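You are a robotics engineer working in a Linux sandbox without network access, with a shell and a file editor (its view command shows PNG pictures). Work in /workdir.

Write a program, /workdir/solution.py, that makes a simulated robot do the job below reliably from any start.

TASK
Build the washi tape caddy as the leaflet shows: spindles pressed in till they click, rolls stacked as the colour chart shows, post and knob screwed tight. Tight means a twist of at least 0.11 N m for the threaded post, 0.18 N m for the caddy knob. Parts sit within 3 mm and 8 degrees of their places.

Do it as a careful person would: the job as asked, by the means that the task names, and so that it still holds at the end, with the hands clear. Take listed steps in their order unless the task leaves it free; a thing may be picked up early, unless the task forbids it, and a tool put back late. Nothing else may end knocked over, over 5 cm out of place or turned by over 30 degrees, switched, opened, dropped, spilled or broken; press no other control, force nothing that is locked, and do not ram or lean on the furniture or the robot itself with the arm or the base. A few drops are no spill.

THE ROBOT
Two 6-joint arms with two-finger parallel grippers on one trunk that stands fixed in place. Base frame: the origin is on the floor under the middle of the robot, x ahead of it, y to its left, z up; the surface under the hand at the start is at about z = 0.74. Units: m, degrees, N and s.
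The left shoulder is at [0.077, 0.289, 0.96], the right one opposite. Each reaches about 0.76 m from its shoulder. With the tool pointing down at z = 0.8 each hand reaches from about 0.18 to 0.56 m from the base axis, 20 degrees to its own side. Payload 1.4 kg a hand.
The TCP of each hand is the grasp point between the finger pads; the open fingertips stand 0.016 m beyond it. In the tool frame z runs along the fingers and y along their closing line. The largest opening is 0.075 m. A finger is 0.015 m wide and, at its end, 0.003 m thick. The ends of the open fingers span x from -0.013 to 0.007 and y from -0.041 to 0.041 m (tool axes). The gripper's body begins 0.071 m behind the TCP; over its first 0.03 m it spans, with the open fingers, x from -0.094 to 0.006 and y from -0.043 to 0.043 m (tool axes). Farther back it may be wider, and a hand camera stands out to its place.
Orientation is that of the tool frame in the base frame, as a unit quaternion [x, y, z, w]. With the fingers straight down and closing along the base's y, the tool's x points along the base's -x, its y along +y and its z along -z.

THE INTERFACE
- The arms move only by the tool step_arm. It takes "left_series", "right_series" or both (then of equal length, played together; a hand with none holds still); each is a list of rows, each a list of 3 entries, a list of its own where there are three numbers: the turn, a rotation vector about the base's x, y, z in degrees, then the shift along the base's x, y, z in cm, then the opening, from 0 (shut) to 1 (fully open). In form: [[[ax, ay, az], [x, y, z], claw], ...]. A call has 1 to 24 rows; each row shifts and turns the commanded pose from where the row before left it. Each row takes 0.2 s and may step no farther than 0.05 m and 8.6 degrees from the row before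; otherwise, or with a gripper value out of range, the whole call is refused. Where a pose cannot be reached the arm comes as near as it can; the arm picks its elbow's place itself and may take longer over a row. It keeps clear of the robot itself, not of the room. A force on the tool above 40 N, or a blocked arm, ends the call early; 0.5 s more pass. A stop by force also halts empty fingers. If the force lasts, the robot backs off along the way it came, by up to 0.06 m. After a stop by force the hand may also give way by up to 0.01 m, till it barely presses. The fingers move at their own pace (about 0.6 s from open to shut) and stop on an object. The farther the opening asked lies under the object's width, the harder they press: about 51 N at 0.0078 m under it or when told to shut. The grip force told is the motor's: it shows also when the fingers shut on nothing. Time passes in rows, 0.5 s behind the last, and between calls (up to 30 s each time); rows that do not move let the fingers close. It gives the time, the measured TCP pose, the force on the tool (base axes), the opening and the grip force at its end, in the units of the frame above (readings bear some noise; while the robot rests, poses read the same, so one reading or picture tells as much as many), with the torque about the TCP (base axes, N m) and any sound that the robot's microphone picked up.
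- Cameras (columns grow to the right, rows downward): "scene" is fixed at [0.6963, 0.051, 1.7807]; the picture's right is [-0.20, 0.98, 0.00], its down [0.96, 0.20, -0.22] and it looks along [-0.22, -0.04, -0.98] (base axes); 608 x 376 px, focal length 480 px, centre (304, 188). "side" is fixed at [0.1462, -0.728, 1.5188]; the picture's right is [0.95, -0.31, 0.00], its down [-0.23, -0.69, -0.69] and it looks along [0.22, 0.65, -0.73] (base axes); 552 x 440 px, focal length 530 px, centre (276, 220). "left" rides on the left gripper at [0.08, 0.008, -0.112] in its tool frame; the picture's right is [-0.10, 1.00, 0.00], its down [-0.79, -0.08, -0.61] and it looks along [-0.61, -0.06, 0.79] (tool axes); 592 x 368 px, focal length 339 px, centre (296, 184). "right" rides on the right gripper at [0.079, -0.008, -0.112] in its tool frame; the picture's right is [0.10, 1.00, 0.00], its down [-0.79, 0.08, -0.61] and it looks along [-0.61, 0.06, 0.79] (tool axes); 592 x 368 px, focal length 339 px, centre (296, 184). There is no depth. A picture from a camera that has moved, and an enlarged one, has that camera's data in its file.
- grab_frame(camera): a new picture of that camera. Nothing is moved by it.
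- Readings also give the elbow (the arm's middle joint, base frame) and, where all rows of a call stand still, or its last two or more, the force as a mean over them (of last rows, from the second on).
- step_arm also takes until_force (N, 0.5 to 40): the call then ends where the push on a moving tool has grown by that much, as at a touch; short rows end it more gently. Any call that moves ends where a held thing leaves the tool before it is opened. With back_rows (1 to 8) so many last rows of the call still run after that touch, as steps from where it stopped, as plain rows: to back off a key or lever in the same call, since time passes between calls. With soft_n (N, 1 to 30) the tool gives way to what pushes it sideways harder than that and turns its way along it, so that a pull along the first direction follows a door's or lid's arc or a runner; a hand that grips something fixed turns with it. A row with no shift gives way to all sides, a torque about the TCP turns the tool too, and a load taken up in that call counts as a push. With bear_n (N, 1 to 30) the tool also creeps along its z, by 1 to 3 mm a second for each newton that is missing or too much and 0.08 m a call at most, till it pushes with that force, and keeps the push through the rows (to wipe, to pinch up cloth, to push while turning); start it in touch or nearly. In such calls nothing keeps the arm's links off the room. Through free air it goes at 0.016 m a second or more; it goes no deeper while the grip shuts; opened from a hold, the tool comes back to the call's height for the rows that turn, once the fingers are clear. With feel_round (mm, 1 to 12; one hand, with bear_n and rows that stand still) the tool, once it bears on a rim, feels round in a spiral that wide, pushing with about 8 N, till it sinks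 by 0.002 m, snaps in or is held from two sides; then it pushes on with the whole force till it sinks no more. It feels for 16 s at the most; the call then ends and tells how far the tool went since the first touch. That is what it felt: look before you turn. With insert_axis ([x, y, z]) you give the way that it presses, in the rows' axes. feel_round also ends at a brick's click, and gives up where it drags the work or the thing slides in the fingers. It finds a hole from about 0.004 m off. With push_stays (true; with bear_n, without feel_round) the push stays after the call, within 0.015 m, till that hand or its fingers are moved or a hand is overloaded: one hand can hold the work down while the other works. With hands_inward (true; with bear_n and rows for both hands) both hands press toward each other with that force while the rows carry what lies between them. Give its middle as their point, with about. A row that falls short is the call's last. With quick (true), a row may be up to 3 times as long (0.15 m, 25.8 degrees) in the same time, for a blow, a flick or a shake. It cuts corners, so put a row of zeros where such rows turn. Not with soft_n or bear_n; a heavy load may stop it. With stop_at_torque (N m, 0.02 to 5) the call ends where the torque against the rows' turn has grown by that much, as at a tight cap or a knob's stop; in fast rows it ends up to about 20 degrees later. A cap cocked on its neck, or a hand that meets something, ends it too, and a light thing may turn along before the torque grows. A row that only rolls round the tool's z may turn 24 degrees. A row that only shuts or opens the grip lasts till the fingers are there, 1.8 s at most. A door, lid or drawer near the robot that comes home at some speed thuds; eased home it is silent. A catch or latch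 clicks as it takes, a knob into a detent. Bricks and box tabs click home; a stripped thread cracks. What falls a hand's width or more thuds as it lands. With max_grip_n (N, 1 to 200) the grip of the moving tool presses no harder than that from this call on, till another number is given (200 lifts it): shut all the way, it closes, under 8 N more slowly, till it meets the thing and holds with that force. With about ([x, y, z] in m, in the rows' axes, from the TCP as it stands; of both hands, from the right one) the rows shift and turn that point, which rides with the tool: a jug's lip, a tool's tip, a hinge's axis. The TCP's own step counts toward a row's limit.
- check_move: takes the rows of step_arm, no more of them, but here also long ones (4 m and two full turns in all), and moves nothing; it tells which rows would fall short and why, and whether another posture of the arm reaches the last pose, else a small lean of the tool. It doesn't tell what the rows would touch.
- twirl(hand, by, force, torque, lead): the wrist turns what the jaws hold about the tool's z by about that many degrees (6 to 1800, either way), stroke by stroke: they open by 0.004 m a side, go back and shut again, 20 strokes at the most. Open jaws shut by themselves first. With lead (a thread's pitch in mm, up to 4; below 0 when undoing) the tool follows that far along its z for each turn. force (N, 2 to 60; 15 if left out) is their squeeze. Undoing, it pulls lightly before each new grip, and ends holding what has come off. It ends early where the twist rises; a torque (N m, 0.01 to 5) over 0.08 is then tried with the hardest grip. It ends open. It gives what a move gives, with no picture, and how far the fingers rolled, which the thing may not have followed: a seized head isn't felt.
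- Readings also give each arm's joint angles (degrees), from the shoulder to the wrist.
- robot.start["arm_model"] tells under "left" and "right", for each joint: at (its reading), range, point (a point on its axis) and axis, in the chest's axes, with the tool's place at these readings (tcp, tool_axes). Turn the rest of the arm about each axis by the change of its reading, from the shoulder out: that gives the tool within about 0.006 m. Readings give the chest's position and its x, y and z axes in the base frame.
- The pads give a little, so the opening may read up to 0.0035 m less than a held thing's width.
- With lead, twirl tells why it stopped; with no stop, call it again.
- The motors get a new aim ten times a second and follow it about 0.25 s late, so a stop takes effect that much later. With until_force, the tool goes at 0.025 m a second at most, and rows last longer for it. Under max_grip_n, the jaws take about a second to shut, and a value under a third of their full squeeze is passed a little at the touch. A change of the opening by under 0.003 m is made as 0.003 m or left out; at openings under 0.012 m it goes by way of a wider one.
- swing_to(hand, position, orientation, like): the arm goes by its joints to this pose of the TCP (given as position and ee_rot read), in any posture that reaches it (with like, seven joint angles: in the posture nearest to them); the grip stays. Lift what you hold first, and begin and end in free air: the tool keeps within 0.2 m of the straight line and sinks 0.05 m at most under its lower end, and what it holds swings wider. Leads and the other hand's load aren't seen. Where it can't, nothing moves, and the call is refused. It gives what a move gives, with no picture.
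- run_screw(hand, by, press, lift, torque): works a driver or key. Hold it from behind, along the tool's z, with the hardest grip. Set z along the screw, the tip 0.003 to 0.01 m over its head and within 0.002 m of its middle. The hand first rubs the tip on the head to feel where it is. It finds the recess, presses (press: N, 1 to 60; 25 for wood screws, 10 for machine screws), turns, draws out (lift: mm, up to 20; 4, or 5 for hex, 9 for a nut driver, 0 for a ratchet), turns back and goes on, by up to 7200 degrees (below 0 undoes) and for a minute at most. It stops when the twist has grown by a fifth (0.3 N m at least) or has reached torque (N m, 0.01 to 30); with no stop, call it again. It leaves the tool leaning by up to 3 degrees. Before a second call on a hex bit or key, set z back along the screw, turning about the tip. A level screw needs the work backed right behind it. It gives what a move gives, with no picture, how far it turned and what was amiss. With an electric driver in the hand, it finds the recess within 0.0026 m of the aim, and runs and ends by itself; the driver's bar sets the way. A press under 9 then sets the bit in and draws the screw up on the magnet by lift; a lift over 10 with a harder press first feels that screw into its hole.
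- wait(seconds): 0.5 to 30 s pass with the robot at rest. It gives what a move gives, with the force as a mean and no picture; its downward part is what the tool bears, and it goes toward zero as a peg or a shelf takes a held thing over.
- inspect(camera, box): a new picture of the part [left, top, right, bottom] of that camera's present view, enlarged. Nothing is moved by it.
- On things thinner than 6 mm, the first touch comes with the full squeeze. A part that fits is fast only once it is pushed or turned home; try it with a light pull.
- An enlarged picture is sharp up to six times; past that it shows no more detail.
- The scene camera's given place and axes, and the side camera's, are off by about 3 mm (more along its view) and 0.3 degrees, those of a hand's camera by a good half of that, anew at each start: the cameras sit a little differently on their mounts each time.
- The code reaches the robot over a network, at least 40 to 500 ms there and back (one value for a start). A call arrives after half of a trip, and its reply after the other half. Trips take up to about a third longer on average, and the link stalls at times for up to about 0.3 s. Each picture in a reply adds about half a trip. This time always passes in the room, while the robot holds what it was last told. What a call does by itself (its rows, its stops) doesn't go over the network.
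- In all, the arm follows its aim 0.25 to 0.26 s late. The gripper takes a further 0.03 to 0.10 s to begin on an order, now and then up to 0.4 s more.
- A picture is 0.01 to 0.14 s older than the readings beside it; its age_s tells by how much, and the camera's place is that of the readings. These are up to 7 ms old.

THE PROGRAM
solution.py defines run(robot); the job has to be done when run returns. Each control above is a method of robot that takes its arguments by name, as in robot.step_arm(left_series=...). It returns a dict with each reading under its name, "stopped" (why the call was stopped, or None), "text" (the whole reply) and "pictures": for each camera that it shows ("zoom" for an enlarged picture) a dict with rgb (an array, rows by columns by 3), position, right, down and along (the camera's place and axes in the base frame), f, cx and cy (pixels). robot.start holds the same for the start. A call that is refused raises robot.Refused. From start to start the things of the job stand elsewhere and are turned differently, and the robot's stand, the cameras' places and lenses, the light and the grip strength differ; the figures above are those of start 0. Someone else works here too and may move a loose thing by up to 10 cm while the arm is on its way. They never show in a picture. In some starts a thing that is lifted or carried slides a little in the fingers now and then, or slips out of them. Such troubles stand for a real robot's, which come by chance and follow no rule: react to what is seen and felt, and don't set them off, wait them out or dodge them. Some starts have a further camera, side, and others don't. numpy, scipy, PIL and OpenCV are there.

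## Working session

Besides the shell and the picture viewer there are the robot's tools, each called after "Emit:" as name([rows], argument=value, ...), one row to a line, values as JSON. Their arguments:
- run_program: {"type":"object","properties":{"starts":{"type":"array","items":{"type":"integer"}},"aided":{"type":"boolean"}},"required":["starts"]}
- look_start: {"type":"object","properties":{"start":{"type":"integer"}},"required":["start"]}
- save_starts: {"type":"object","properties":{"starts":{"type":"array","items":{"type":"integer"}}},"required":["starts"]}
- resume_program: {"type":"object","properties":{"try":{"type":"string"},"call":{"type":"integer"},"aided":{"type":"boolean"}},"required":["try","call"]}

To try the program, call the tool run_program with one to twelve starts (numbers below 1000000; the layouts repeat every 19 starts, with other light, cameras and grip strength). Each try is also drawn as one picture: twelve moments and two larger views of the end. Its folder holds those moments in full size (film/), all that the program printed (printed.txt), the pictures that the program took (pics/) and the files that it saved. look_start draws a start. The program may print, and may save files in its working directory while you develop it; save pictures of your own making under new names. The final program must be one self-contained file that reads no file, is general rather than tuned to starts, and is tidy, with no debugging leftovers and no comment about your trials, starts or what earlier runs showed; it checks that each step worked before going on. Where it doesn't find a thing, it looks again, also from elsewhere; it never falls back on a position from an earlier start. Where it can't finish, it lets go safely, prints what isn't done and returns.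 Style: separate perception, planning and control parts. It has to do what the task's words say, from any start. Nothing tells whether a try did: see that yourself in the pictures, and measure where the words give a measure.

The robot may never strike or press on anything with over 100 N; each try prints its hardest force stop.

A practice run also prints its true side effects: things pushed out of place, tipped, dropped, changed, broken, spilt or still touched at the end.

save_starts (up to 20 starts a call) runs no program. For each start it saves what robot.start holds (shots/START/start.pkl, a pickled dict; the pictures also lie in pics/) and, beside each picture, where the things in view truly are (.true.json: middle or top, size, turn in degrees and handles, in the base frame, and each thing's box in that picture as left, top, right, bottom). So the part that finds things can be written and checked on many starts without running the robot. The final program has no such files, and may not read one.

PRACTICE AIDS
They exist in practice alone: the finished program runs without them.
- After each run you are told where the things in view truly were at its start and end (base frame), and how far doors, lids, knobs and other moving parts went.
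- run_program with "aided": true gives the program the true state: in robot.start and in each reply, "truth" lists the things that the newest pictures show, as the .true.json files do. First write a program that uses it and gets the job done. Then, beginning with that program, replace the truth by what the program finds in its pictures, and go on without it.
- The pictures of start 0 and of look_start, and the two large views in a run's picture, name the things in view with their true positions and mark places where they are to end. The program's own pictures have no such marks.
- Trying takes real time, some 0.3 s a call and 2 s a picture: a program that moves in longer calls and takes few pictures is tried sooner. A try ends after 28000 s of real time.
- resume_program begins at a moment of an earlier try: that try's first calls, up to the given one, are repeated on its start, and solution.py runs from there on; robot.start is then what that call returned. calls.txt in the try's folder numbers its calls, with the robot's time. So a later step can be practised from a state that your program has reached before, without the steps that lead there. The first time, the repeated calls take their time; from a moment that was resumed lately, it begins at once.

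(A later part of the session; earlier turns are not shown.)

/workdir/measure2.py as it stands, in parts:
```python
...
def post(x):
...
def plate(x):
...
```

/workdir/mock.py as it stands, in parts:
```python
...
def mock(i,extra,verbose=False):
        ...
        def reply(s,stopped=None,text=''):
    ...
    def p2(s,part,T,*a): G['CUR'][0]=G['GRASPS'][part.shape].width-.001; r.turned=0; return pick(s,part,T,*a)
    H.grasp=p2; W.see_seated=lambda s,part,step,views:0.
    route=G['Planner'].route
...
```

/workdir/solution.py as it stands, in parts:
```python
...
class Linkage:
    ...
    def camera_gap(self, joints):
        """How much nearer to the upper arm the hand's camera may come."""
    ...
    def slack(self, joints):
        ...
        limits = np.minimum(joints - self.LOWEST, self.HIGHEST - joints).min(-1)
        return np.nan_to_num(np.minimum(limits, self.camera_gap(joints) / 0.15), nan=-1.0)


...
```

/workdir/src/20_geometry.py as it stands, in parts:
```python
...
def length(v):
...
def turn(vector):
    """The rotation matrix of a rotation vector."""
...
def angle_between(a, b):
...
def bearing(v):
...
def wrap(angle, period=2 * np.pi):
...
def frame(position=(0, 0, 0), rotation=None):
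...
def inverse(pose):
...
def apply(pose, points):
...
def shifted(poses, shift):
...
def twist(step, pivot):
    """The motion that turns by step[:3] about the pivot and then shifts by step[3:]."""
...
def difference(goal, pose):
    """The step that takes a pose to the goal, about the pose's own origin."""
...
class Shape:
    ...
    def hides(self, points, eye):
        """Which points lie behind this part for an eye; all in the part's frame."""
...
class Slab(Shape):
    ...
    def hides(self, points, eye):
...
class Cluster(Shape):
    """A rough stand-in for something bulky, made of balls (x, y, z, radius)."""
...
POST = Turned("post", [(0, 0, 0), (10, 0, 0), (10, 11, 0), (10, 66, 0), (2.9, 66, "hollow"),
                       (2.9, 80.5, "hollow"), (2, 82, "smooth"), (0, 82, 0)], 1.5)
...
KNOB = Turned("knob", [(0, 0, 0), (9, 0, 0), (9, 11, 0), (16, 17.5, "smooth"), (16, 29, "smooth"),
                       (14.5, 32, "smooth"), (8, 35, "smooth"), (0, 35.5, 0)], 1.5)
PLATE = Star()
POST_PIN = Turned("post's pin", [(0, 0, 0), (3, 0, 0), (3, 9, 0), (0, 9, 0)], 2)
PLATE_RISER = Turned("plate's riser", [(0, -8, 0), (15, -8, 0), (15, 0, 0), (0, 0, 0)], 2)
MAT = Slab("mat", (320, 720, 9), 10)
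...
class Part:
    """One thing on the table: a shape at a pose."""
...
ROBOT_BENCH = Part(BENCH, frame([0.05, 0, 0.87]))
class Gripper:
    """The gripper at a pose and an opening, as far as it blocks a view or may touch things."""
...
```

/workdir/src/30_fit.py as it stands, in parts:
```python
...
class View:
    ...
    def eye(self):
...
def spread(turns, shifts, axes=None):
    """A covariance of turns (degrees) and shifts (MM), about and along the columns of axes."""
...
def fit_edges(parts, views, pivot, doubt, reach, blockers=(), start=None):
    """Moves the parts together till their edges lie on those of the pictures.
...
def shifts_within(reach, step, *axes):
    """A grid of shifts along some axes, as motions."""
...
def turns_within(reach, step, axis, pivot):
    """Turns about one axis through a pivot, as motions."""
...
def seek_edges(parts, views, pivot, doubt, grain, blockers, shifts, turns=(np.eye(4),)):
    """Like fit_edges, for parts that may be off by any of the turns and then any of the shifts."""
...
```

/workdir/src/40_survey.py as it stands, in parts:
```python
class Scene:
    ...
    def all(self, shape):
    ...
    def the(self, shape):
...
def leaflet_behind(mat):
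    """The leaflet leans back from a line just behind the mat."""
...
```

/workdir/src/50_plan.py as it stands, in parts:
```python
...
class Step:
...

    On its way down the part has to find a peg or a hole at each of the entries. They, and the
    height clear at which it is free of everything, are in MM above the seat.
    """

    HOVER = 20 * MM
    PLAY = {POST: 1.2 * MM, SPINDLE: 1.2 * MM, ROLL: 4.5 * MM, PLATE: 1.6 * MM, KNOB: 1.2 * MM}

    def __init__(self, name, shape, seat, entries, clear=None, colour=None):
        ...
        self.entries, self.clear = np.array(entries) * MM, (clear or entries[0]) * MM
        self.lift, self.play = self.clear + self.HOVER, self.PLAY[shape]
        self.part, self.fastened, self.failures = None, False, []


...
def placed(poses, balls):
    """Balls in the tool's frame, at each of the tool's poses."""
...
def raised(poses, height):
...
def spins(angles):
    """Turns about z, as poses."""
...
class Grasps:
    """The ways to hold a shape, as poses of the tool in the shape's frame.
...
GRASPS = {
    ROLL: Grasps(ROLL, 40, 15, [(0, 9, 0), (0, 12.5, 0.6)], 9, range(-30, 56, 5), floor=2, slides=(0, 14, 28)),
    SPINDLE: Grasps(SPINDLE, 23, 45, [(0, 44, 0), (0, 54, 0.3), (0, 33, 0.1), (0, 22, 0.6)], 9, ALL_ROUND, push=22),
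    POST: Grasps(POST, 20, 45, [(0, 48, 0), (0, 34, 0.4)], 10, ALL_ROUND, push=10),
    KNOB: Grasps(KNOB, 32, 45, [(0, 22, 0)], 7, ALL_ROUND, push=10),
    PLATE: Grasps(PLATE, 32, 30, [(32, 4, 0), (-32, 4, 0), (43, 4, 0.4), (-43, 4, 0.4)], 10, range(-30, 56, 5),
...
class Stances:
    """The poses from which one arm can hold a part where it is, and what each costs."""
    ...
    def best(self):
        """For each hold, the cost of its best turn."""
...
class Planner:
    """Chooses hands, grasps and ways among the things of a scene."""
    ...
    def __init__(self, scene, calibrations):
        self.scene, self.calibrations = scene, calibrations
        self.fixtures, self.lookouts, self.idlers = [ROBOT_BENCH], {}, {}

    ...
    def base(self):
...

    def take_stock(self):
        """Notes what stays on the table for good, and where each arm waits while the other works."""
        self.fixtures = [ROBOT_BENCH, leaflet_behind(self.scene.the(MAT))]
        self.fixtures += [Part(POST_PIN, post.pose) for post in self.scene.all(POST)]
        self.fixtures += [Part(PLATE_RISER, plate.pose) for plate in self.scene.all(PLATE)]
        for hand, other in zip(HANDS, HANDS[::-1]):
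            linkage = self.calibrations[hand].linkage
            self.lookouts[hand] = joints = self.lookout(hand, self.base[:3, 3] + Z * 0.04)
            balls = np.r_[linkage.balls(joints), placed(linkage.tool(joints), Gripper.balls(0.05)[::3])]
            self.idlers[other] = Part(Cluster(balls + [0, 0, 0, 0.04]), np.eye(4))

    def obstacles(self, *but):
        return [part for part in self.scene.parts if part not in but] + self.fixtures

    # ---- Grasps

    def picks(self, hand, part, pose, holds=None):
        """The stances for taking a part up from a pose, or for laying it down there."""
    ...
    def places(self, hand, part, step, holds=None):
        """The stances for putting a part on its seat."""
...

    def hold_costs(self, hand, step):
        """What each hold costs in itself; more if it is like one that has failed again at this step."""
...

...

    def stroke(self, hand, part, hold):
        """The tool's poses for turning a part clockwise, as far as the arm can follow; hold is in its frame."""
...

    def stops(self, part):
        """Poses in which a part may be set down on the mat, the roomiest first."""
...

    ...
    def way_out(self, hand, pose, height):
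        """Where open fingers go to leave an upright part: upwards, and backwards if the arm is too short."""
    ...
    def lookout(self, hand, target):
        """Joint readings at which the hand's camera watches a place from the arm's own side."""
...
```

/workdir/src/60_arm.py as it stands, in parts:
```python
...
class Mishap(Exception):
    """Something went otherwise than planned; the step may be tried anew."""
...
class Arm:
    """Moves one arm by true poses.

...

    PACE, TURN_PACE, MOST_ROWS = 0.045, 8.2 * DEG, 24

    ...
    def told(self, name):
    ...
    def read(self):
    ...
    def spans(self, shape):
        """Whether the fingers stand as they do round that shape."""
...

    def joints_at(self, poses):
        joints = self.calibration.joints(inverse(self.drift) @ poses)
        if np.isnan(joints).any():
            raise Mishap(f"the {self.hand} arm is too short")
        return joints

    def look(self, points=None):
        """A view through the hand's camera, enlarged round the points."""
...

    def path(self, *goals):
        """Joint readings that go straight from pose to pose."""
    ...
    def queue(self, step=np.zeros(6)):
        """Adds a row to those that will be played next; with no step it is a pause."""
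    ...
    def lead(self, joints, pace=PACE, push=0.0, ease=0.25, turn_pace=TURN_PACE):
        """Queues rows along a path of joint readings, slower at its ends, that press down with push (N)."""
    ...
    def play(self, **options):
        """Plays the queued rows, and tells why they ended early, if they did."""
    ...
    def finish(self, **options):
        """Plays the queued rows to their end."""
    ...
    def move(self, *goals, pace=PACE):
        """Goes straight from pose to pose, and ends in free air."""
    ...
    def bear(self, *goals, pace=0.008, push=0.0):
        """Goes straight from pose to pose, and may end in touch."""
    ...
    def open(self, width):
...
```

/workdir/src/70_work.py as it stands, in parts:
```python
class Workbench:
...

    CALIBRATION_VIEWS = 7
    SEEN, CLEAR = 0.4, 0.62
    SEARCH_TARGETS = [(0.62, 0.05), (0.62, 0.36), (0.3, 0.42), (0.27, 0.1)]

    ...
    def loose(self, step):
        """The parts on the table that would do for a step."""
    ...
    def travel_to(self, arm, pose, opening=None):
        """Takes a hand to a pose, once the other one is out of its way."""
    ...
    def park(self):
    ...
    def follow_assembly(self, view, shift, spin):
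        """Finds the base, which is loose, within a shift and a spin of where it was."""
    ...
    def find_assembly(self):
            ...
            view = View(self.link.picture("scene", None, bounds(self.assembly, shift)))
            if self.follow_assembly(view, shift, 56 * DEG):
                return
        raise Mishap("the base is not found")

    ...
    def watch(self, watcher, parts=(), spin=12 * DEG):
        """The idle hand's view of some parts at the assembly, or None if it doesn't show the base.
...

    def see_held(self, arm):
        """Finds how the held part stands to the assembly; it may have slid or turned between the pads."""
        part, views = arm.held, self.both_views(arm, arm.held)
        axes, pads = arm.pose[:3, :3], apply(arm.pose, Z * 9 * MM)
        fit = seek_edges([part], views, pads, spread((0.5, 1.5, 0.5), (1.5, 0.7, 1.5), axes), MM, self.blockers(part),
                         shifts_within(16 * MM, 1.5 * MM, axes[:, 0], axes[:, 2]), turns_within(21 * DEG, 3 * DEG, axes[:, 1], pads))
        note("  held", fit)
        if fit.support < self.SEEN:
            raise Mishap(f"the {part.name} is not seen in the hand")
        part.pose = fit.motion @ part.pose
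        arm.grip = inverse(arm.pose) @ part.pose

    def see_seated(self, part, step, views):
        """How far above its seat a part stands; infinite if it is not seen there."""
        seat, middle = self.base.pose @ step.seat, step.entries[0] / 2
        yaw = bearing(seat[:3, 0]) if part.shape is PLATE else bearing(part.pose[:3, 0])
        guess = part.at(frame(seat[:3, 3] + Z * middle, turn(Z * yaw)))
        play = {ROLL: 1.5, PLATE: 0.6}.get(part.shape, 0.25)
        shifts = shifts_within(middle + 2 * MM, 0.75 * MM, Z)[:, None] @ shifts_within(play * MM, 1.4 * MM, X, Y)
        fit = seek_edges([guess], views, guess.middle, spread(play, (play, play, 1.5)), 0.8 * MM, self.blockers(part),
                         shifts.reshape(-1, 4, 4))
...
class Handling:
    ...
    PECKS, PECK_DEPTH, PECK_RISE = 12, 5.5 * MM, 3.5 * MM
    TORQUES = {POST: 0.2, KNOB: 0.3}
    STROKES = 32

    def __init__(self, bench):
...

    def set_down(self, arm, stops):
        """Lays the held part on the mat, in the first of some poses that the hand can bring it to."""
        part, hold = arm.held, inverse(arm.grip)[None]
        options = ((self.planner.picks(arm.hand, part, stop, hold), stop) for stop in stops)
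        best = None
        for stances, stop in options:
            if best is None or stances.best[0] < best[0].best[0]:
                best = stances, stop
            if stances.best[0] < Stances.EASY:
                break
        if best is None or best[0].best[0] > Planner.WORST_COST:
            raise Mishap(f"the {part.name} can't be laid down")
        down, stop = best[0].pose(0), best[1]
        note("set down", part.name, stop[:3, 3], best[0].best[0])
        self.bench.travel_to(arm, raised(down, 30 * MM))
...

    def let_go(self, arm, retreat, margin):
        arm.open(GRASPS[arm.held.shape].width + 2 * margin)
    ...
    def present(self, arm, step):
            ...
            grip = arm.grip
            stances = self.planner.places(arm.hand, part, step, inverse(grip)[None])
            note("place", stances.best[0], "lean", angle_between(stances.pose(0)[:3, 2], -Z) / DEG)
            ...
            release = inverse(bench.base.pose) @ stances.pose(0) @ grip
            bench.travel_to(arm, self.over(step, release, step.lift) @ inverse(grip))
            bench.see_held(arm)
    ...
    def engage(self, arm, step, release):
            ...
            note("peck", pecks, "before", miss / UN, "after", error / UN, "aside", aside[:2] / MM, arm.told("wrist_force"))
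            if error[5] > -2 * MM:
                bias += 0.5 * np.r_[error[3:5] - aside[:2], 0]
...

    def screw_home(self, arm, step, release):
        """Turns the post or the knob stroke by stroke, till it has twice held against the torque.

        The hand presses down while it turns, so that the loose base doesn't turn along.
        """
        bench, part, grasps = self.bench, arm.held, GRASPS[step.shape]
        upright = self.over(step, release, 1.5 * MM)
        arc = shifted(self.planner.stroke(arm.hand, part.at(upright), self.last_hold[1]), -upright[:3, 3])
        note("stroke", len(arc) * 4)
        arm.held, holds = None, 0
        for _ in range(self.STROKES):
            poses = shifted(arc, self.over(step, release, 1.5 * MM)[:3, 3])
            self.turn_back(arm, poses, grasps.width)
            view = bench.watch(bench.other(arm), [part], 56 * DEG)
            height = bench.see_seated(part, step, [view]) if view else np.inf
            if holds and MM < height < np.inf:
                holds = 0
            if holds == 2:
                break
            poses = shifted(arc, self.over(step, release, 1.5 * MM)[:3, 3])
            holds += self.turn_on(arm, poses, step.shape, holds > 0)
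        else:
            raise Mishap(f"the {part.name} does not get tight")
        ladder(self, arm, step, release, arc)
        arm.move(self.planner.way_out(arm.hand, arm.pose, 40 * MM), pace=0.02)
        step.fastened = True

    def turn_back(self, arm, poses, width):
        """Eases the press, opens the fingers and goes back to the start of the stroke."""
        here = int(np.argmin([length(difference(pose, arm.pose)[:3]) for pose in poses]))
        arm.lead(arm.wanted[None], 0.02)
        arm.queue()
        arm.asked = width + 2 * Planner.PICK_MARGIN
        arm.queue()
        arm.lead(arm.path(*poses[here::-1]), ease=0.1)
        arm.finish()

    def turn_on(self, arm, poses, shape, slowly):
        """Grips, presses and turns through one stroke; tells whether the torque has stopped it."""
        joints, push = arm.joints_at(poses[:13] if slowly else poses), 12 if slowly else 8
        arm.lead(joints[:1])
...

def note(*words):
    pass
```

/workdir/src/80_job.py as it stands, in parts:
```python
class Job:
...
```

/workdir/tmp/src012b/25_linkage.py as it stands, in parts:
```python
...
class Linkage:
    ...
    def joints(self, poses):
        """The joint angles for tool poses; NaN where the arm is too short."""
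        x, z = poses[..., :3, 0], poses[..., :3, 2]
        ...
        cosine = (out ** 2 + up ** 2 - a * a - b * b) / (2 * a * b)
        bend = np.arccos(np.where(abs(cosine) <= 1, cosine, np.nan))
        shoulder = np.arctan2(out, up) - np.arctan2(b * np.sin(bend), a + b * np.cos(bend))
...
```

View /workdir/tmp/o.png

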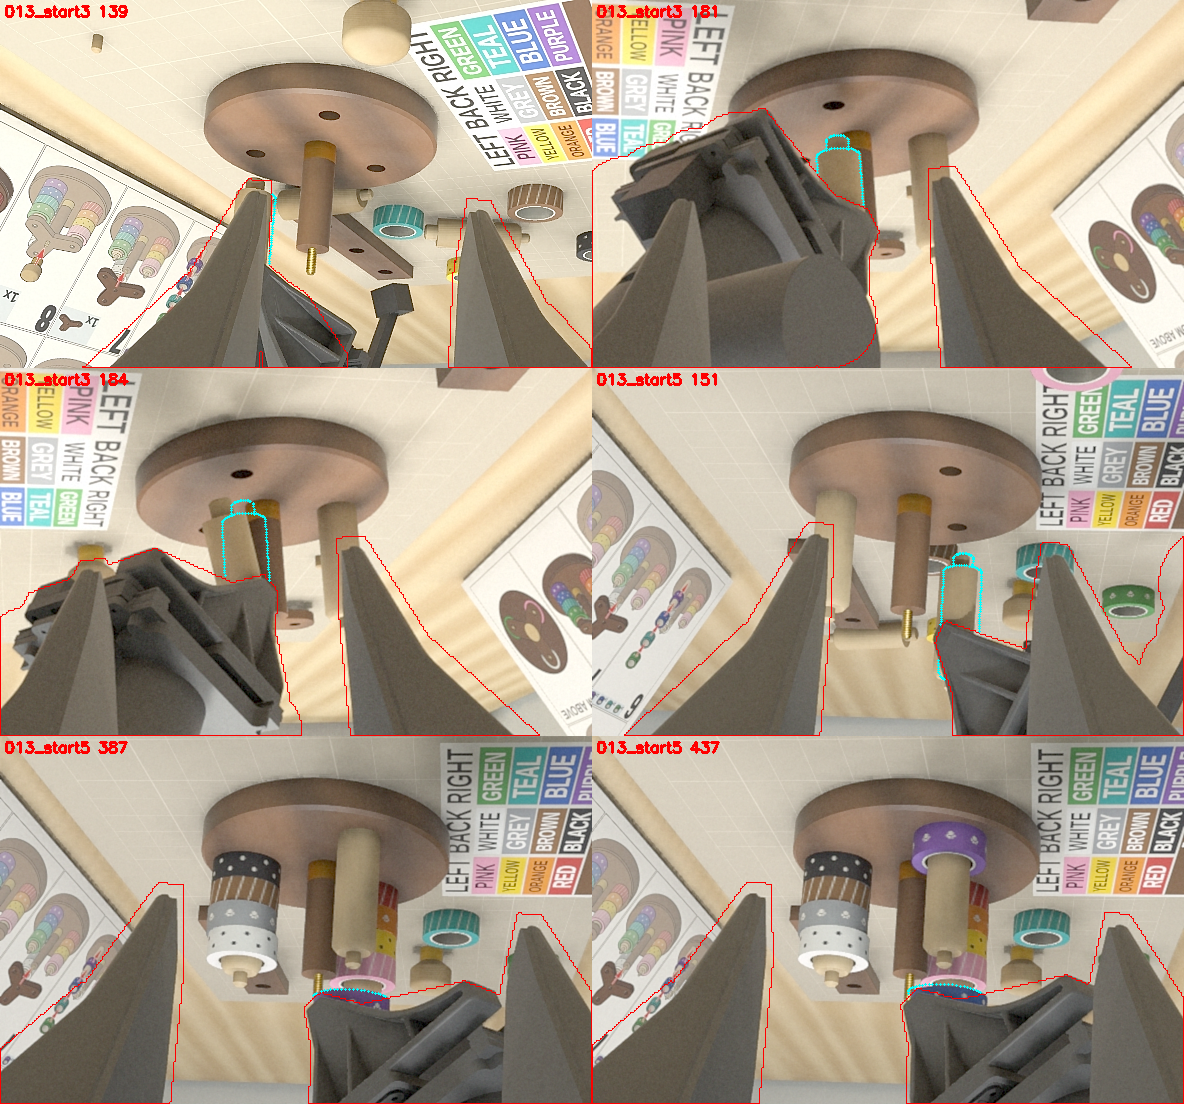

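```bash
cd /workdir && cp -r src tmp/src_013 && cat src/45_calibrate.py && cat src/40_survey.py
```

```text
def locate_camera(parts, view, blockers, wide):
    """Where a camera truly is, from known parts in its picture: (pose, fit).

    With wide, the view's own pose may be off by ten degrees.
    """
    pivot = view.eye + view.pose[:3, 2] * 0.14
    starts = rough_motions(parts, view, blockers, pivot) if wide else [None]
    fits = [fit_edges(parts, [view], pivot, spread(4, 12), 8 * MM, blockers, start) for start in starts]
    fit = max(fits, key=lambda fit: fit.support)
    return inverse(fit.motion) @ view.pose, fit


def rough_motions(parts, view, blockers, pivot):
    """The likeliest few turns of the parts about the eye that lay their edges on the picture's."""
    spots = np.stack(np.meshgrid(*(np.arange(1, side, 2.0) for side in view.size)), -1)
    field = np.pad(edge_field(view.tones(spots, 2.2), 0.05), 1)
    rows = visible_edges(parts, view.eye)
    rows = thinned(rows[view.shows(rows[:, :3], -40)], 500)
    if len(rows) < 20:
        return [None]
    _, normals = picture_normals(view, rows)
    weights = ((normals[:, 1] - 1j * normals[:, 0]) ** 2).astype(np.complex64)
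    for blocker in blockers:
        far = view.eye + 0.4 * np.dstack([(spots - view.centre) / view.focal, np.ones(spots.shape[:2])]) @ view.pose[:3, :3].T
        field[1:-1, 1:-1][blocker.hides(far.reshape(-1, 3), view.eye).reshape(spots.shape[:2])] = 0
    pans = np.arange(-11, 11.1, 0.8) * DEG
    turns = Rotation.from_rotvec([(a, b, 0) for a in pans for b in pans]).as_matrix().astype(np.float32)
    found = []
    for roll, depth in itertools.product(np.arange(-9, 10, 2) * DEG, (-0.015, 0, 0.015)):
        local = (view.local(rows[:, :3]) @ turn(Z * roll).T + Z * depth).astype(np.float32)
        moved = turns @ local.T
        pixels = (view.focal * moved[:, :2] / moved[:, 2:] + view.centre[:, None]) / 2 + 1
        column, row = (np.clip(pixels[:, k], 0, field.shape[1 - k] - 1).astype(int) for k in (0, 1))
        scores = (field[row, column] @ weights).real
        best = turns[scores.argmax()].astype(float)
        found.append((scores.max(), view.pose @ frame(best @ Z * depth, best @ turn(Z * roll)) @ inverse(view.pose)))
    found.sort(key=lambda pair: -pair[0])
    return [difference(motion @ frame(pivot), frame(pivot)) for _, motion in found[:3]]


class Calibration:
    """How one arm truly stands when its motors give a reading, learnt from its camera.

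    The unknowns are an offset of each joint, the place of the arm on its stand and that of
    the camera on the hand.
    """

    PRIOR = np.r_[[4 * DEG] * 6, [0.8 * DEG] * 3, [8 * MM] * 3, [0.2 * DEG] * 3, [0.2 * MM] * 2, 0.4 * MM]

    def __init__(self, linkage, camera):
        self.linkage, self.told_camera, self.mount = linkage, camera, camera
        self.sightings, self.mountings, self.covariance = [], [], np.diag(self.PRIOR ** 2)
        self.adopt(np.zeros(18))

    def adopt(self, values):
        self.values, self.offsets = values, values[:6]
        self.stand = twist(values[6:12], self.linkage.origin)
        self.camera = twist(values[12:], np.zeros(3)) @ self.mount

    def true(self, read):
        return self.stand @ self.linkage.tool(self.linkage.joints(read) + self.offsets)

    def joints(self, true):
        """The joint readings at which the tool is truly at these poses."""
        return self.linkage.joints(inverse(self.stand) @ true) - self.offsets

    def slack(self, joints):
        return np.minimum(self.linkage.slack(joints), self.linkage.slack(joints + self.offsets))

    def doubt(self, read):
        """How uncertain the camera's turn is at a reading, in radians."""
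        values, slopes = self.values, []
        now = self.true(read) @ self.camera
        for step in np.eye(18) * 1e-4:
            self.adopt(values + step)
            slopes.append(difference(self.true(read) @ self.camera, now)[:3] / 1e-4)
        self.adopt(values)
        return float(np.sqrt(np.trace(np.transpose(slopes) @ self.covariance @ slopes)))

    def see_fingers(self, picture, opening):
        """Takes in where the empty fingers show, which tells how the camera sits on the hand."""
        fit = fit_edges([Part(Fingers(opening), np.eye(4))], [View(picture, self.told_camera)],
                        self.told_camera[:3, 3], spread(0.2, 2), 3.5 * MM)
        if fit.support > 0.7:
            self.mountings.append(difference(fit.motion, np.eye(4)))
            self.mount = inverse(twist(np.median(self.mountings, axis=0), np.zeros(3))) @ self.told_camera
            self.adopt(self.values)

    def learn(self, read, camera, fit):
        """Takes in where the camera truly was at a reading."""
        covariance = fit.covariance + spread(0.12, 0.5)
        pivot = inverse(camera) @ frame(apply(inverse(fit.motion), fit.pivot))
        self.sightings.append((read, pivot, camera @ pivot, np.linalg.cholesky(np.linalg.inv(covariance)).T))
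        result = least_squares(self.misses, self.values / self.PRIOR, loss="soft_l1", f_scale=2.0)
        self.adopt(result.x * self.PRIOR)
        self.covariance = np.linalg.inv(result.jac.T @ result.jac) * np.outer(self.PRIOR, self.PRIOR)

    def misses(self, scaled):
        self.adopt(scaled * self.PRIOR)
        cameras = self.true(np.array([read for read, *_ in self.sightings])) @ self.camera
        return np.concatenate([scaled] + [weight @ difference(seen, camera @ pivot) for camera, (_, pivot, seen, weight)
                                          in zip(cameras, self.sightings)])


class Scene:
    """What is known to stand on the table."""

    def __init__(self):
        self.parts = []

    def all(self, shape):
        return [part for part in self.parts if part.shape is shape]

    def the(self, shape):
        return self.all(shape)[0]

    def near(self, place, radius, but=()):
        return [part for part in self.parts
                if part not in but and length(part.middle - place) < radius + part.shape.extent]

    def floors(self):
        return [part for part in self.parts if part.shape in (MAT, RACK, BASE)]

    def ground(self, points):
        """The height of the surface that a thing would rest on at these points."""
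        flat = np.array(points, float).reshape(-1, 3)
        heights = np.full(len(flat), TABLE_HEIGHT)
        for floor in self.floors():
            flat[:, 2] = floor.pose[2, 3] - 2.5 * MM
            heights = np.where(floor.gap(flat) < 0, np.maximum(heights, floor.pose[2, 3]), heights)
        return heights.reshape(np.shape(points)[:-1])

    def settled(self, part):
        """The part as it comes to rest at its place: flat, or tipped over the mat's edge."""
        skin = apply(part.pose, part.shape.skin(3 * MM)) - part.middle

        def height(rotation):
            points = skin @ rotation.T
            return float((self.ground(points + part.middle) - points[:, 2]).max())

        best, lowest = np.eye(3), height(np.eye(3))
        under = self.ground(skin[skin[:, 2] < skin[:, 2].min() + 4 * MM] + part.middle)
        if np.ptp(under) > 0 and self.all(MAT):
            for axis in np.r_[self.the(MAT).pose[:3, :2].T, -self.the(MAT).pose[:3, :2].T]:
                for tilt in np.arange(2, 29, 2) * DEG:
                    level = height(turn(axis * tilt))
                    if level < lowest - 0.2 * MM:
                        best, lowest = turn(axis * tilt), level
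        centre = np.r_[part.middle[:2], lowest]
        return part.at(frame(centre, best) @ frame(-part.middle) @ part.pose)

    def crowded(self, part):
        """Whether the part would be inside a known one."""
        skin = apply(part.pose, part.shape.skin(6 * MM) * 0.75 + part.shape.middle * 0.25)
        return any(other.gap(skin).min() < -1.5 * MM for other in self.near(part.middle, part.shape.extent)
                   if other.shape not in (MAT, CHART, RACK))


def rest_guesses(scene, part, eye):
    """Where along its line of sight a spotted part may rest, and how it would lie there."""
    if isinstance(part.shape, Slab) or part.shape is BASE:
        return [part]
    if part.shape is SPINDLE and part.axis[2] > 0.9:
        holes = [apply(rack.pose, hole) for rack in scene.all(RACK) for hole in RACK_HOLES]
        return [part.at(frame(hole)) for hole in holes if length(hole - part.pose[:3, 3]) < 8 * MM]
    if part.shape is PLATE:
        return [part]
    guesses = []
    for level in sorted({TABLE_HEIGHT, *(floor.pose[2, 3] for floor in scene.floors())}):
        sight = (part.middle - eye) / (part.middle[2] - eye[2])
        moved = part.at(shifted(part.pose, sight * (level - TopView.LEVEL)))
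        for nudge in np.array([(0, 0, 0), (3, 3, 0), (-3, -3, 0), (3, -3, 0), (-3, 3, 0)]) * MM:
            if abs(scene.ground(moved.middle + nudge) - level) < MM:
                rested = scene.settled(moved.at(shifted(moved.pose, nudge)))
                back = part.middle + sight * (rested.middle[2] - part.middle[2]) - rested.middle
                guess = rested.at(shifted(rested.pose, back))
                if all(angle_between(guess.axis, other.axis) > 5 * DEG
                       or abs(guess.middle[2] - other.middle[2]) > 2.5 * MM for other in guesses):
                    guesses.append(guess)
    return guesses


def rest_doubt(part, shift):
    """How far off a resting part may be, if its place is known to within shift (MM)."""
    slope = angle_between(part.axis, Z)
    tipped = min(slope, abs(slope - np.pi / 2), np.pi - slope) > 1.5 * DEG
    tilt, rise = (5, 2) if tipped else (0.3, 0.3)
    spin = 0.3 if isinstance(part.shape, Turned) and not part.shape.holes and abs(part.axis[2]) > 0.7 else 5
    return spread([tilt, tilt, spin], [shift, shift, rise])


def refit(scene, part, views, doubt, reach, blockers=()):
    """The part moved onto its edges in the views, and the fit that did it."""
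    others = [other for other in scene.near(part.middle, 0.12, [part]) if other.shape not in (MAT, CHART)]
    fit = fit_edges([part], views, part.middle, doubt, reach, [*others, *blockers])
    return part.at(fit.motion @ part.pose), fit


def tint(scene, part, points, views, blockers=()):
    """The colour at some points of a part, in logarithms, against the mat's in the same light."""
    ring = part.middle + np.concatenate([(part.shape.extent * share + 12 * MM) * around(np.arange(36) * 10 * DEG)
                                         for share in (1.0, 1.25, 1.5)])
    ring[:, 2] = scene.ground(ring)
    ring = ring[(ring[:, 2] < TopView.LEVEL + MM) & (scene.the(CHART).gap(ring) > 2 * MM)]
    for blocker in (*scene.near(part.middle, 0.2, [part, scene.the(MAT)]), *blockers):
        points, ring = (spots[~blocker.hides(spots, views[0].eye)] for spots in (points, ring))
    tints = []
    for view in views:
        own, ground = points[view.shows(points)], ring[view.shows(ring)]
        if len(own) > 2 and len(ground) > 5:
            light = np.log(view.colours(ground) + 20) - (ground[:, 2:] < TABLE_HEIGHT + MM) * TABLE_TINT
            tints.extend(np.log(view.colours(own) + 20) - np.median(light, axis=0))
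    return np.median(tints, axis=0) if tints else None


TABLE_TINT = np.array([0.02, -0.06, -0.18])
TINTS = {"black": (-0.92, -0.87, -0.78), "brown": (-0.21, -0.44, -0.65), "grey": (-0.11, -0.05, 0.0),
         "white": (0.26, 0.28, 0.30), "red": (0.09, -0.68, -0.66), "orange": (0.22, -0.20, -0.77),
         "yellow": (0.24, 0.18, -0.69), "pink": (0.23, -0.05, 0.12), "purple": (-0.24, -0.52, 0.12),
         "blue": (-0.74, -0.41, 0.12), "teal": (-0.84, 0.03, 0.08), "green": (-0.58, -0.01, -0.49)}


def name_colours(tints, names):
    """Gives each tint a different one of the names; None where none is near enough."""
    misses = np.linalg.norm(np.array(tints)[:, None] - np.array([TINTS[name] for name in names]), axis=2)
    named = [None] * len(tints)
    for row, column in zip(*linear_sum_assignment(np.minimum(misses, 0.8) ** 2)):
        if misses[row, column] < 0.55:
            named[row] = names[column]
    return named


def read_chart(scene, views, blockers=()):
    """The colours of each stack from the bottom up, or None if the chart can't be read."""
    chart = scene.the(CHART)
    ends = np.array([(x, y, 0) for x in (-4, -2, 0, 2, 4) for y in (-27.2, -26.2, 26.2, 27.2)]) * MM
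    cells = [X * x + Y * y for y in CHART_COLUMNS.values() for x in CHART_ROWS]
    for pose in (chart.pose, chart.pose @ frame(rotation=turn(Z * np.pi))):
        tints = [tint(scene, chart, apply(pose, centre + ends), views, blockers) for centre in cells]
        if all(cell is not None for cell in tints):
            names = name_colours(tints, list(TINTS))
            if None not in names:
                return {stack: names[4 * k:4 * k + 4] for k, stack in enumerate(CHART_COLUMNS)}
    return None


def leaflet_behind(mat):
    """The leaflet leans back from a line just behind the mat."""
    back = mat.pose[:3, 0] * np.sign(mat.pose[0, 0])
    rotation = turn(Z * bearing(back)) @ turn(Y * -61 * DEG)
    foot = np.r_[(mat.pose[:3, 3] + back * (MAT.size[0] / 2 + 0.03))[:2], TABLE_HEIGHT]
    return Part(LEAFLET, frame(foot + rotation[:, 0] * LEAFLET.size[0] / 2, rotation))


class Search:
    """Looks through views from one eye for the parts that the scene still lacks."""

    WORKSPACE = ((0.15, -0.58), (0.82, 0.58))
    # Shape, how many there are, the least merit, and the ways that it lies: (tilt, turns, sweep, rise, patch).
    USUAL = [(MAT, 1, 0.45, [(0, 120, 180, -MAT_HEIGHT, 1.2)]),
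             (CHART, 1, 0.55, [(0, 120, 360, 0, 1.2)]),
             (BASE, 1, 0.5, [(0, 12, 120, 0, 0.3)]),
             (RACK, 1, 0.58, [(0, 45, 180, 0, 1.2)]),
             (PLATE, 1, 0.5, [(0, 20, 120, 8 * MM, 0.3)]),
             (ROLL, 12, 0.55, [(0, 1, 360, 0, 0.2)]),
             (SPINDLE, 3, 0.42, [(90, 45, 360, 0, 0.25), (0, 1, 360, 2 * MM, 0.05)]),
             (POST, 1, 0.58, [(0, 1, 360, 0, 0.05)]),
             (KNOB, 1, 0.4, [(0, 1, 360, 0, 0.2)])]
    FALLEN = [(PLATE, 1, 0.5, [(0, 20, 120, 0, 0.3), (0, 20, 120, -MAT_HEIGHT, 0.3)]),
              (ROLL, 12, 0.5, [(90, 18, 180, 0, 0.2)]),
              (POST, 1, 0.5, [(90, 45, 360, 0, 0.25)]),
              (KNOB, 1, 0.42, [(90, 24, 360, 0, 0.2), (180, 1, 360, 0, 0.2)])]

    def __init__(self, scene, views, blockers=(), region=WORKSPACE, phantoms=()):
        """phantoms are parts that once seemed to be there, and weren't at a closer look."""
        self.scene, self.views, self.region, self.phantoms = scene, views, region, phantoms
        self.blockers = [ROBOT_BENCH, *blockers]
        self.nearness = float(np.clip(views[0].eye[2] - TABLE_HEIGHT, 0.45, 1.0))
        self.tops = {}

    @classmethod
    def within_sight(cls, scene, view, gripper):
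        """A search of as much of the table as a hand's camera shows well."""
        grid = np.array([(x, y, TopView.LEVEL) for x, y in itertools.product(
            *(np.arange(low, high, 0.02) for low, high in zip(*cls.WORKSPACE)))])
        shown = grid[view.shows(grid) & (np.linalg.norm(grid - view.eye, axis=1) < 0.52), :2]
        return cls(scene, [view], [gripper], (shown.min(0), shown.max(0) + 0.02) if len(shown) else cls.WORKSPACE)

    @staticmethod
    def lacks(scene, wanted):
        return any(len(scene.all(shape)) < count for shape, count, *_ in wanted)

    @classmethod
    def restore(cls, scene, parts):
        """Takes back known parts that a search has neither found nor ruled out: they may be hidden."""
        for part in parts:
            most = 1 if part.colour else next(count for shape, count, *_ in cls.USUAL if shape is part.shape)
            if sum(other.name == part.name for other in scene.parts) < most and not scene.crowded(part):
                scene.parts.append(part)

    def top(self, shape):
        coarse = isinstance(shape, Slab)
        if coarse not in self.tops:
            self.tops[coarse] = TopView(self.views, self.region, *((3 * MM, 0.42) if coarse else (1.5 * MM, 0.11)))
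            self.tops[coarse].erase([part for part in self.scene.parts if not (coarse and part.shape is MAT)])
        self.tops[coarse].blank(self.blockers + [leaflet_behind(mat) for mat in self.scene.all(MAT)])
        return self.tops[coarse]

    def run(self, wanted):
        for shape, count, least, ways in wanted:
            lacking = count - len(self.scene.all(shape))
            if lacking > 0 and (shape is MAT or self.scene.all(MAT)):
                found = [pair for way in ways for pair in self.spot(shape, way, lacking)]
                self.take(shape, [part for merit, part in sorted(found, key=lambda pair: -pair[0]) if merit > least], lacking)

    def take(self, shape, candidates, lacking):
        taken = []
        for part in candidates:
            ruled_out = any(other.shape is shape and length(other.middle - part.middle) < 10 * MM for other in self.phantoms)
            if len(taken) < lacking and not ruled_out and not self.scene.crowded(part):
                taken.append(part)
                self.scene.parts.append(part)
        if shape is ROLL and taken:
            self.name_rolls(taken)
        for top in self.tops.values():
            top.erase([part for part in taken if part.shape is not MAT])

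    def name_rolls(self, rolls):
        tints = {roll: tint(self.scene, roll, roll.face, self.views, self.blockers) for roll in rolls}
        tints = {roll: value for roll, value in tints.items() if value is not None}
        free = [name for name in TINTS if all(roll.colour != name for roll in self.scene.all(ROLL))]
        for roll, name in zip(tints, name_colours(list(tints.values()), free) if tints else ()):
            roll.colour = name
        self.scene.parts = [part for part in self.scene.parts if part.shape is not ROLL or part.colour]

    def spot(self, shape, way, lacking):
        """The places where a shape is seen to lie in one way, as (merit, part)."""
        top, tried, found = self.top(shape), [], []
        likeness = top.paleness(self.scene.the(MAT)) if shape in (SPINDLE, KNOB) else None
        parts = [Part(shape, pose) for pose in resting_poses(shape, *way[:4])]
        for score, part in top.matches(parts, way[4] * self.nearness, likeness):
            if len(tried) == 3 + lacking + 2 * (shape is SPINDLE) * lacking:
                break
            if all(length(part.middle - other.middle) > 15 * MM or part.axis @ other.axis < 0.7 for other in tried):
                guesses = [guess for guess in rest_guesses(self.scene, part, top.eye) if not self.scene.crowded(guess)]
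                fits = [refit(self.scene, guess, self.views, rest_doubt(guess, 3), 2 * top.cell, self.blockers)
                        for guess in guesses]
                if fits:
                    tried.append(part)
                    part, fit = max(fits, key=lambda pair: pair[1].support)
                    found.append(((fit.support + score) / 2, part))
        return found
```

```bash
cd /workdir && cat > tmp/edit1.py <<'EOF'
import re
def sub(f,a,b,n=1):
    s=open('/workdir/src/'+f).read(); assert s.count(a)>=1,(f,a); assert n==0 or s.count(a)==n,(f,a,s.count(a)); open('/workdir/src/'+f,'w').write(s.replace(a,b))
def between(f,a,b,new):
    s=open('/workdir/src/'+f).read(); i=s.index(a); j=s.index(b,i) if b else len(s); open('/workdir/src/'+f,'w').write(s[:i]+new+s[j:])
EOF
cat > tmp/e1.py <<'EOF'
from edit1 import *
f='25_linkage.py'
sub(f,'"""The joint angles for tool poses; NaN where the arm is too short."""','"""The joint angles for tool poses; the arm is stretched out straight where it is too short."""')
sub(f,'bend = np.arccos(np.where(abs(cosine) <= 1, cosine, np.nan))','bend = np.arccos(np.clip(cosine, -1, 1))')
sub(f,'return np.nan_to_num(np.minimum(limits, self.camera_gap(joints) / 0.15), nan=-1.0)','return np.minimum(limits, self.camera_gap(joints) / 0.15)')
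f='60_arm.py'
between(f,'    def joints_at(self, poses):','    def look(','''    def joints_at(self, poses):
        """The joint readings for some poses; short of them where the elbow would be all but straight."""
        joints = self.calibration.joints(inverse(self.drift) @ poses)
        return joints + np.maximum(self.LEAST_ELBOW - joints[..., 2:3], 0) * [0, -0.49, 1, -0.51, 0, 0]

''')
sub(f,'PACE, TURN_PACE, MOST_ROWS = 0.045, 8.2 * DEG, 24','PACE, TURN_PACE, MOST_ROWS, LEAST_ELBOW = 0.045, 8.2 * DEG, 24, 27 * DEG')
f='50_plan.py'
sub(f,'''        self.fixtures, self.lookouts, self.idlers = [ROBOT_BENCH], {}, {}''','''        self.fixtures, self.lookouts, self.idlers, self.watchers = [ROBOT_BENCH], {}, {}, {}''')
between(f,'    def take_stock(self):','    def obstacles(','''    def take_stock(self):
        """Notes what stays on the table for good."""
        self.fixtures = [ROBOT_BENCH, leaflet_behind(self.scene.the(MAT))]
        self.fixtures += [Part(POST_PIN, post.pose) for post in self.scene.all(POST)]
        self.fixtures += [Part(PLATE_RISER, plate.pose) for plate in self.scene.all(PLATE)]
        self.choose_lookouts()

    def choose_lookouts(self):
        """Notes where each arm waits and watches while the other works."""
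        for hand, other in zip(HANDS, HANDS[::-1]):
            linkage = self.calibrations[hand].linkage
            self.lookouts[hand] = joints = self.lookout(hand, self.base[:3, 3] + Z * 0.1)
            balls = np.r_[linkage.balls(joints), placed(linkage.tool(joints), Gripper.balls(0.05)[::3])]
            self.idlers[other] = Part(Cluster(balls + [0, 0, 0, 0.04]), np.eye(4))
            self.watchers[other] = (linkage.tool(joints) @ linkage.CAMERA)[:3]

''')
sub(f,'''    def hold_costs(self, hand, step):''','''    def release(self, hand, part, step, grip):
        """The part's pose for letting it go from a grip, if it has one; in the other hand's sight if may be."""
        grasps, stances = GRASPS[part.shape], self.places(hand, part, step, inverse(grip)[None])
        if stances.best[0] > self.WORST_COST:
            return None
        skin = apply(grip, part.shape.skin(12 * MM))
        for k, pose in enumerate(stances.poses[0]):
            if not grasps.screws and stances.costs[0, k] < self.WORST_COST:
                stances.costs[0, k] += 1.5 * Gripper(pose, grasps.width).hides(apply(pose, skin), self.watchers[hand]).mean()
        note("place", stances.best[0], "lean", angle_between(stances.pose(0)[:3, 2], -Z) / DEG)
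        return stances.pose(0) @ grip

    def hold_costs(self, hand, step):''')
between(f,'    def stroke(self, hand, part, hold):','    def stops(self, part):','''    def stroke(self, hand, part, hold, sweep):
        """The angles from its present pose through which a hand can turn an upright part clockwise, by up to sweep."""
        angles = np.arange(200, -161, -4) * DEG
        costs = Stances(self.calibrations[hand], part, self.obstacles(part), 12 * MM, self.PICK_MARGIN,
                        hold[None], spins(angles), GRASPS[part.shape].push).costs[0]
        near = (costs + abs(angles) / (20 * DEG)).argmin()
        blocked = np.r_[-1, np.flatnonzero(costs > min(max(Stances.EASY, costs[near] + 0.5), self.WORST_COST)), len(angles)]
        angles = angles[blocked[blocked <= near].max() + 1:blocked[blocked >= near].min()]
        spare = max(len(angles) - int(sweep / (4 * DEG)), 0) // 2
        return angles[spare:len(angles) - spare]

    def landing(self, hand, part, grip, stops):
        """The tool's pose for laying a held part down at one of the stops, and that stop; None if there is none.

        Where the grip doesn't let the part lie flat, it is let go just above the stop, or leaning on one end.
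        """
        for rise, tilt in ((0, 0), (8, 0), (0, 30), (0, 60), (0, 85), (20, 0)):
            options = []
            for stop in stops:
                foot = apply(stop, Z * part.shape.cylinders[:, 3].min())
                pose = twist(np.r_[np.cross(stop[:3, 2], Z) * tilt * DEG, Z * rise * MM], foot) @ stop
                options.append((self.picks(hand, part, pose, inverse(grip)[None]), stop))
                if options[-1][0].best[0] < Stances.EASY:
                    break
            options = [option for option in options if option[0].best[0] < self.WORST_COST]
            if options:
                stances, stop = min(options, key=lambda option: option[0].best[0])
                note("set down", part.name, stop[:3, 3], stances.best[0], rise, tilt)
                return stances.pose(0), stop
        return None

''')
sub(f,'KNOB: Grasps(KNOB, 32, 45,','KNOB: Grasps(KNOB, 32, 30,')
sub(f,'''    On its way down the part has to find a peg or a hole at each of the entries. They, and the
    height clear at which it is free of everything, are in MM above the seat.
    """
''','''    On its way down the part has to find a peg or a hole at each of the entries. They, and the
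    height clear at which it is free of everything, are in MM above the seat. It finds them from
    as far aside as its play, and then sinks past them by more than its bite.
    """
''')
sub(f,'''        self.lift, self.play = self.clear + self.HOVER, self.PLAY[shape]
''','''        self.lift, self.play = self.clear + self.HOVER, self.PLAY[shape]
        self.bite = -0.5 * MM if shape is KNOB else 1.5 * MM
''')
f='70_work.py'
sub(f,'SEEN, CLEAR = 0.4, 0.62','FAINT, SEEN, CLEAR = 0.33, 0.4, 0.62')
between(f,'    def see_held(self, arm):','    def see_seated(','''    def see_held(self, arm):
        """Finds how the held part stands to the assembly.

        It may have slid or turned between the pads; that is believed where it fits the pictures much better.
        """
        part, views = arm.held, self.both_views(arm, arm.held)
        axes, pads, blockers = arm.pose[:3, :3], apply(arm.pose, Z * 9 * MM), self.blockers(part)
        near = fit_edges([part], views, pads, spread((1, 1.5, 1), (2, 1, 2), axes), 3 * MM, blockers)
        wide = seek_edges([part], views, pads, spread((0.5, 1.5, 0.5), (1.5, 0.7, 1.5), axes), MM, blockers,
                          shifts_within(16 * MM, 1.5 * MM, axes[:, 0], axes[:, 2]), turns_within(21 * DEG, 3 * DEG, axes[:, 1], pads))
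        marks = bounds([part], 0.0)
        apart = np.linalg.norm(apply(wide.motion, marks) - apply(near.motion, marks), axis=1).max()
        fit = wide if wide.merit > near.merit * np.interp(apart, (3 * MM, 9 * MM), (1, 1.35)) else near
        note("  held", fit, "near" if fit is near else "wide", near.merit, wide.merit, apart / MM)
        if fit.support < self.FAINT:
            raise Mishap(f"the {part.name} is not seen in the hand")
        part.pose = fit.motion @ part.pose
        arm.grip = inverse(arm.pose) @ part.pose

''')
sub(f,'''            if self.follow_assembly(view, shift, 56 * DEG):
                return
''','''            if self.follow_assembly(view, shift, 56 * DEG):
                return self.planner.choose_lookouts()
''')
sub(f,'''    TORQUES = {POST: 0.2, KNOB: 0.3}
    STROKES = 32
''','''    TORQUES, FREE_TORQUE = {POST: 0.2, KNOB: 0.26}, 0.15
    STROKES, PITCH, SNUG = 60, 1.0 * MM, 0.9 * MM
''')
between(f,'    def set_down(self, arm, stops):','    def let_go(','''    def set_down(self, arm, stops):
        """Lays the held part on the mat, in the first of some poses that the hand can bring it to."""
        part = arm.held
        landing = self.planner.landing(arm.hand, part, arm.grip, list(stops))
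        if landing is None:
            raise Mishap(f"the {part.name} can't be laid down")
        down, stop = landing
        self.bench.travel_to(arm, raised(down, 30 * MM))
        arm.move(raised(down, 12 * MM), pace=0.015)
        arm.bear(raised(down, -3 * MM))
        self.let_go(arm, raised(down, Planner.PICK_LIFT), Planner.PICK_MARGIN)
        part.pose = stop

''')
between(f,'''            stances = self.planner.places(arm.hand, part, step, inverse(grip)[None])''','''            bench.travel_to(arm, self.over(step, release, step.lift)''','''            release = self.planner.release(arm.hand, part, step, grip)
            if release is None:
                break
            release = inverse(bench.base.pose) @ release
''')
sub(f,'if error[5] > -2 * MM:','if error[5] + length(error[3:5]) / 2 > -step.bite:')
between(f,'    def screw_home(self, arm, step, release):','def note(*words)','''    def screw_home(self, arm, step, release):
        """Turns the post or the knob stroke by stroke, till the torque stops one stroke and at once the next.

        The base is loose. Each stroke draws it back towards where it stood, and near the
        end of the thread the hand presses down, so that the base doesn't turn along.
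        """
        bench, part = self.bench, arm.held
        home, stopped = bench.base.pose[:3, 3], False
        height = part.pose[2, 3] - (bench.base.pose @ step.seat)[2, 3]
        for _ in range(self.STROKES):
            snug, proving = stopped or height < self.SNUG, stopped
            sweep = 50 * DEG if proving else np.clip((height - 0.7 * MM) / self.PITCH * 2 * np.pi, 88 * DEG, 165 * DEG)
            poses = self.turn_back(arm, step, height, sweep)
            pull = (home - bench.base.pose[:3, 3]).clip(-3 * MM, 3 * MM)
            poses = shifted(poses, np.linspace(0, 1, len(poses))[:, None] * pull * (not proving))
            turned, stopped = self.turn_on(arm, step, poses, snug, proving)
            if stopped and proving and turned < 15 * DEG:
                break
            view = bench.watch(bench.other(arm), [part], 56 * DEG)
            if view is None:
                raise Mishap("the base is not where it was")
            seen, height = bench.see_seated(part, step, [view]), max(height - turned / (2 * np.pi) * self.PITCH, 0)
            height = seen if abs(seen - height) < 1.5 * MM else height
        else:
            raise Mishap(f"the {part.name} does not get tight")
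        ladder(self, arm, step, height)
        arm.move(self.planner.way_out(arm.hand, arm.pose, 40 * MM), pace=0.02)
        step.fastened = True

    def turn_back(self, arm, step, height, sweep):
        """Takes open fingers back round the part, and gives the poses of the next stroke.

        A hand that still holds the part starts from where it is, so that the thread catches first.
        """
        hold = inverse(arm.grip) if arm.held else self.last_hold[1]
        yaw = bearing(arm.pose[:3, 1]) - bearing(hold[:3, 1])
        step.part.pose = frame(apply(self.bench.base.pose, step.seat[:3, 3]) + Z * height, turn(Z * yaw))
        angles = self.planner.stroke(arm.hand, step.part, hold, 2 * np.pi if arm.held else sweep)
        if len(angles) < 6:
            raise Mishap(f"there is no room to turn the {step.name}")
        if arm.held:
            angles = np.linspace(0, np.clip(angles[-1], -sweep, 0), 20)
        else:
            arm.lead(arm.path(*step.part.pose @ spins(np.linspace(0, angles[0], 12)) @ hold), ease=0.1)
            arm.finish()
        return step.part.pose @ spins(angles) @ hold

    def turn_on(self, arm, step, poses, snug, slowly):
        """Grips, turns through one stroke and lets go; gives the angle, and whether the torque ended it."""
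        grasps, joints, push = GRASPS[step.shape], arm.joints_at(poses), 12 if snug else 3
        arm.lead(joints[:1])
        arm.asked = 0.0
        arm.queue()
        arm.lead(joints[:1], 0.015, push)
        arm.finish(max_grip_n=grasps.squeeze)
        if not arm.spans(step.shape):
            raise Mishap(f"the fingers did not close on the {step.name}")
        start = arm.pose
        arm.lead(joints, push=push, ease=0.1, turn_pace=2.5 * DEG if slowly else Arm.TURN_PACE)
        stopped = arm.play(stop_at_torque=self.TORQUES[step.shape] if snug else self.FREE_TORQUE)
        turned = wrap(bearing(start[:3, 1]) - bearing(arm.pose[:3, 1]))
        note("turned", turned / DEG, "of", len(poses) * 4, snug, slowly, dif(arm.pose, poses[int(np.argmin([length(difference(pose, arm.pose)[:3]) for pose in poses]))]), arm.opening, arm.told("wrist_force"), arm.told("torque"))
        if stopped and "torque" not in stopped:
            raise Mishap(f"the {arm.hand} arm was stopped: {stopped}")
        arm.lead(arm.wanted[None], 0.02)
        arm.queue()
        arm.open(grasps.width + 2 * Planner.PICK_MARGIN)
        if arm.pose[2, 3] > poses[0, 2, 3] + 7 * MM:
            raise Mishap(f"the hand has slipped up the {step.name}")
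        return turned, bool(stopped)


''')
EOF
cd tmp && python e1.py && cd .. && cat > x_3.py <<'EOF'
def which(robot):
    import glob
    p = np.array(robot.start['pictures']['scene']['position'])
    for f in glob.glob('/workdir/shots/*/start.pkl'):
        if length(np.array(pickle.load(open(f, 'rb'))['pictures']['scene']['position']) - p) < 1e-4: return int(f.split('/')[-2])
    return -1
class Finished(BaseException): pass
LADDERS = {5: KNOB, 3: KNOB}
_recover = Job.recover
def recover(J, step):
    if LOG.getvalue().count('MISHAP') > 7: raise Finished
    _recover(J, step)
Job.recover = recover
def ladder(H, arm, step, height):
    if LADDERS.get(ID) is not step.shape: return
    bench, grasps = H.bench, GRASPS[step.shape]
    for rep, sq in enumerate((30, 38)):
        joints = arm.joints_at(H.turn_back(arm, step, height, 50 * DEG))
        arm.lead(joints[:1]); arm.asked = 0.0; arm.queue(); arm.lead(joints[:1], 0.015, 12); arm.finish(max_grip_n=sq)
        p0 = arm.pose; note('LADDER', rep, arm.opening, arm.told('wrist_force'), arm.told('torque'))
        for k in range(1, min(len(joints), 9)):
            arm.lead(joints[k:k + 1], push=12, ease=0); arm.queue(); stopped = arm.play()
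            note('  rolled', 4 * k, dif(arm.pose, p0), stopped, arm.told('wrist_force'), arm.told('torque'), bench.link.reply.get('heard'))
            if stopped: break
        arm.lead(arm.wanted[None], 0.02); arm.queue(); arm.open(grasps.width + 12 * MM)
        view = bench.watch(bench.other(arm), [step.part], 56 * DEG)
        if view: bench.see_seated(step.part, step, [view])
def experiment(robot):
    global ID
    ID = which(robot) if getattr(robot.robot, 'replay', False) is not True else -1
    J = Job(robot); J.prepare(); ckpt(J, 0)
    try: J.work(); J.bench.park()
    except Finished: pass
    finally: print('left', len(J.steps), 't', J.bench.link.reply['time'], [l[:90] for l in LOG.getvalue().split('\n') if 'MISHAP' in l or 'WARN' in l][:8])
EOF
sed -i "s/H.grasp=p2; W.see_seated=lambda s,part,step,views:0./H.grasp=p2; W.see_seated=lambda s,part,step,views:0. if len(views)>1 else np.inf/" mock.py
(python mock.py x_3.py 0 2 4 6 8 > tmp/m1.txt 2>&1 & python mock.py x_3.py 1 3 5 7 9 > tmp/m2.txt 2>&1; wait); cat tmp/m1.txt tmp/m2.txt | cut -c1-250
```

```text
left 0 t 911.0 []
calls 553 cpu 33
0 sim 911 pics 200 calls 353 [] 18 relays 4
left 0 t 952.2 []
calls 597 cpu 59
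2 sim 952 pics 208 calls 389 [] 18 relays 4
left 0 t 845.6 []
calls 532 cpu 84
4 sim 846 pics 201 calls 331 [] 18 relays 1
left 0 t 845.2 []
calls 532 cpu 116
6 sim 845 pics 201 calls 331 [] 18 relays 2
left 0 t 862.6 []
calls 546 cpu 141
8 sim 863 pics 202 calls 344 [] 18 relays 2
left 0 t 827.8 []
calls 519 cpu 31
1 sim 828 pics 197 calls 322 [] 18 relays 1
left 0 t 844.6 []
calls 527 cpu 52
3 sim 845 pics 201 calls 326 [] 18 relays 1
  tight route left [0.01 0.   0.03]
left 0 t 823.8 []
calls 514 cpu 90
5 sim 824 pics 192 calls 322 [] 18 relays 1
left 0 t 819.0 []
calls 510 cpu 110
7 sim 819 pics 196 calls 314 [] 18 relays 0
left 0 t 852.8 ['[153] MISHAP the right spindle is not found', '[256] MISHAP the red roll is not found']
calls 529 cpu 140
9 sim 853 pics 204 calls 325 ['[153] MISHAP the right spindle is not found', '[256] MISHAP the red roll is not found'] 20 relays 1
```

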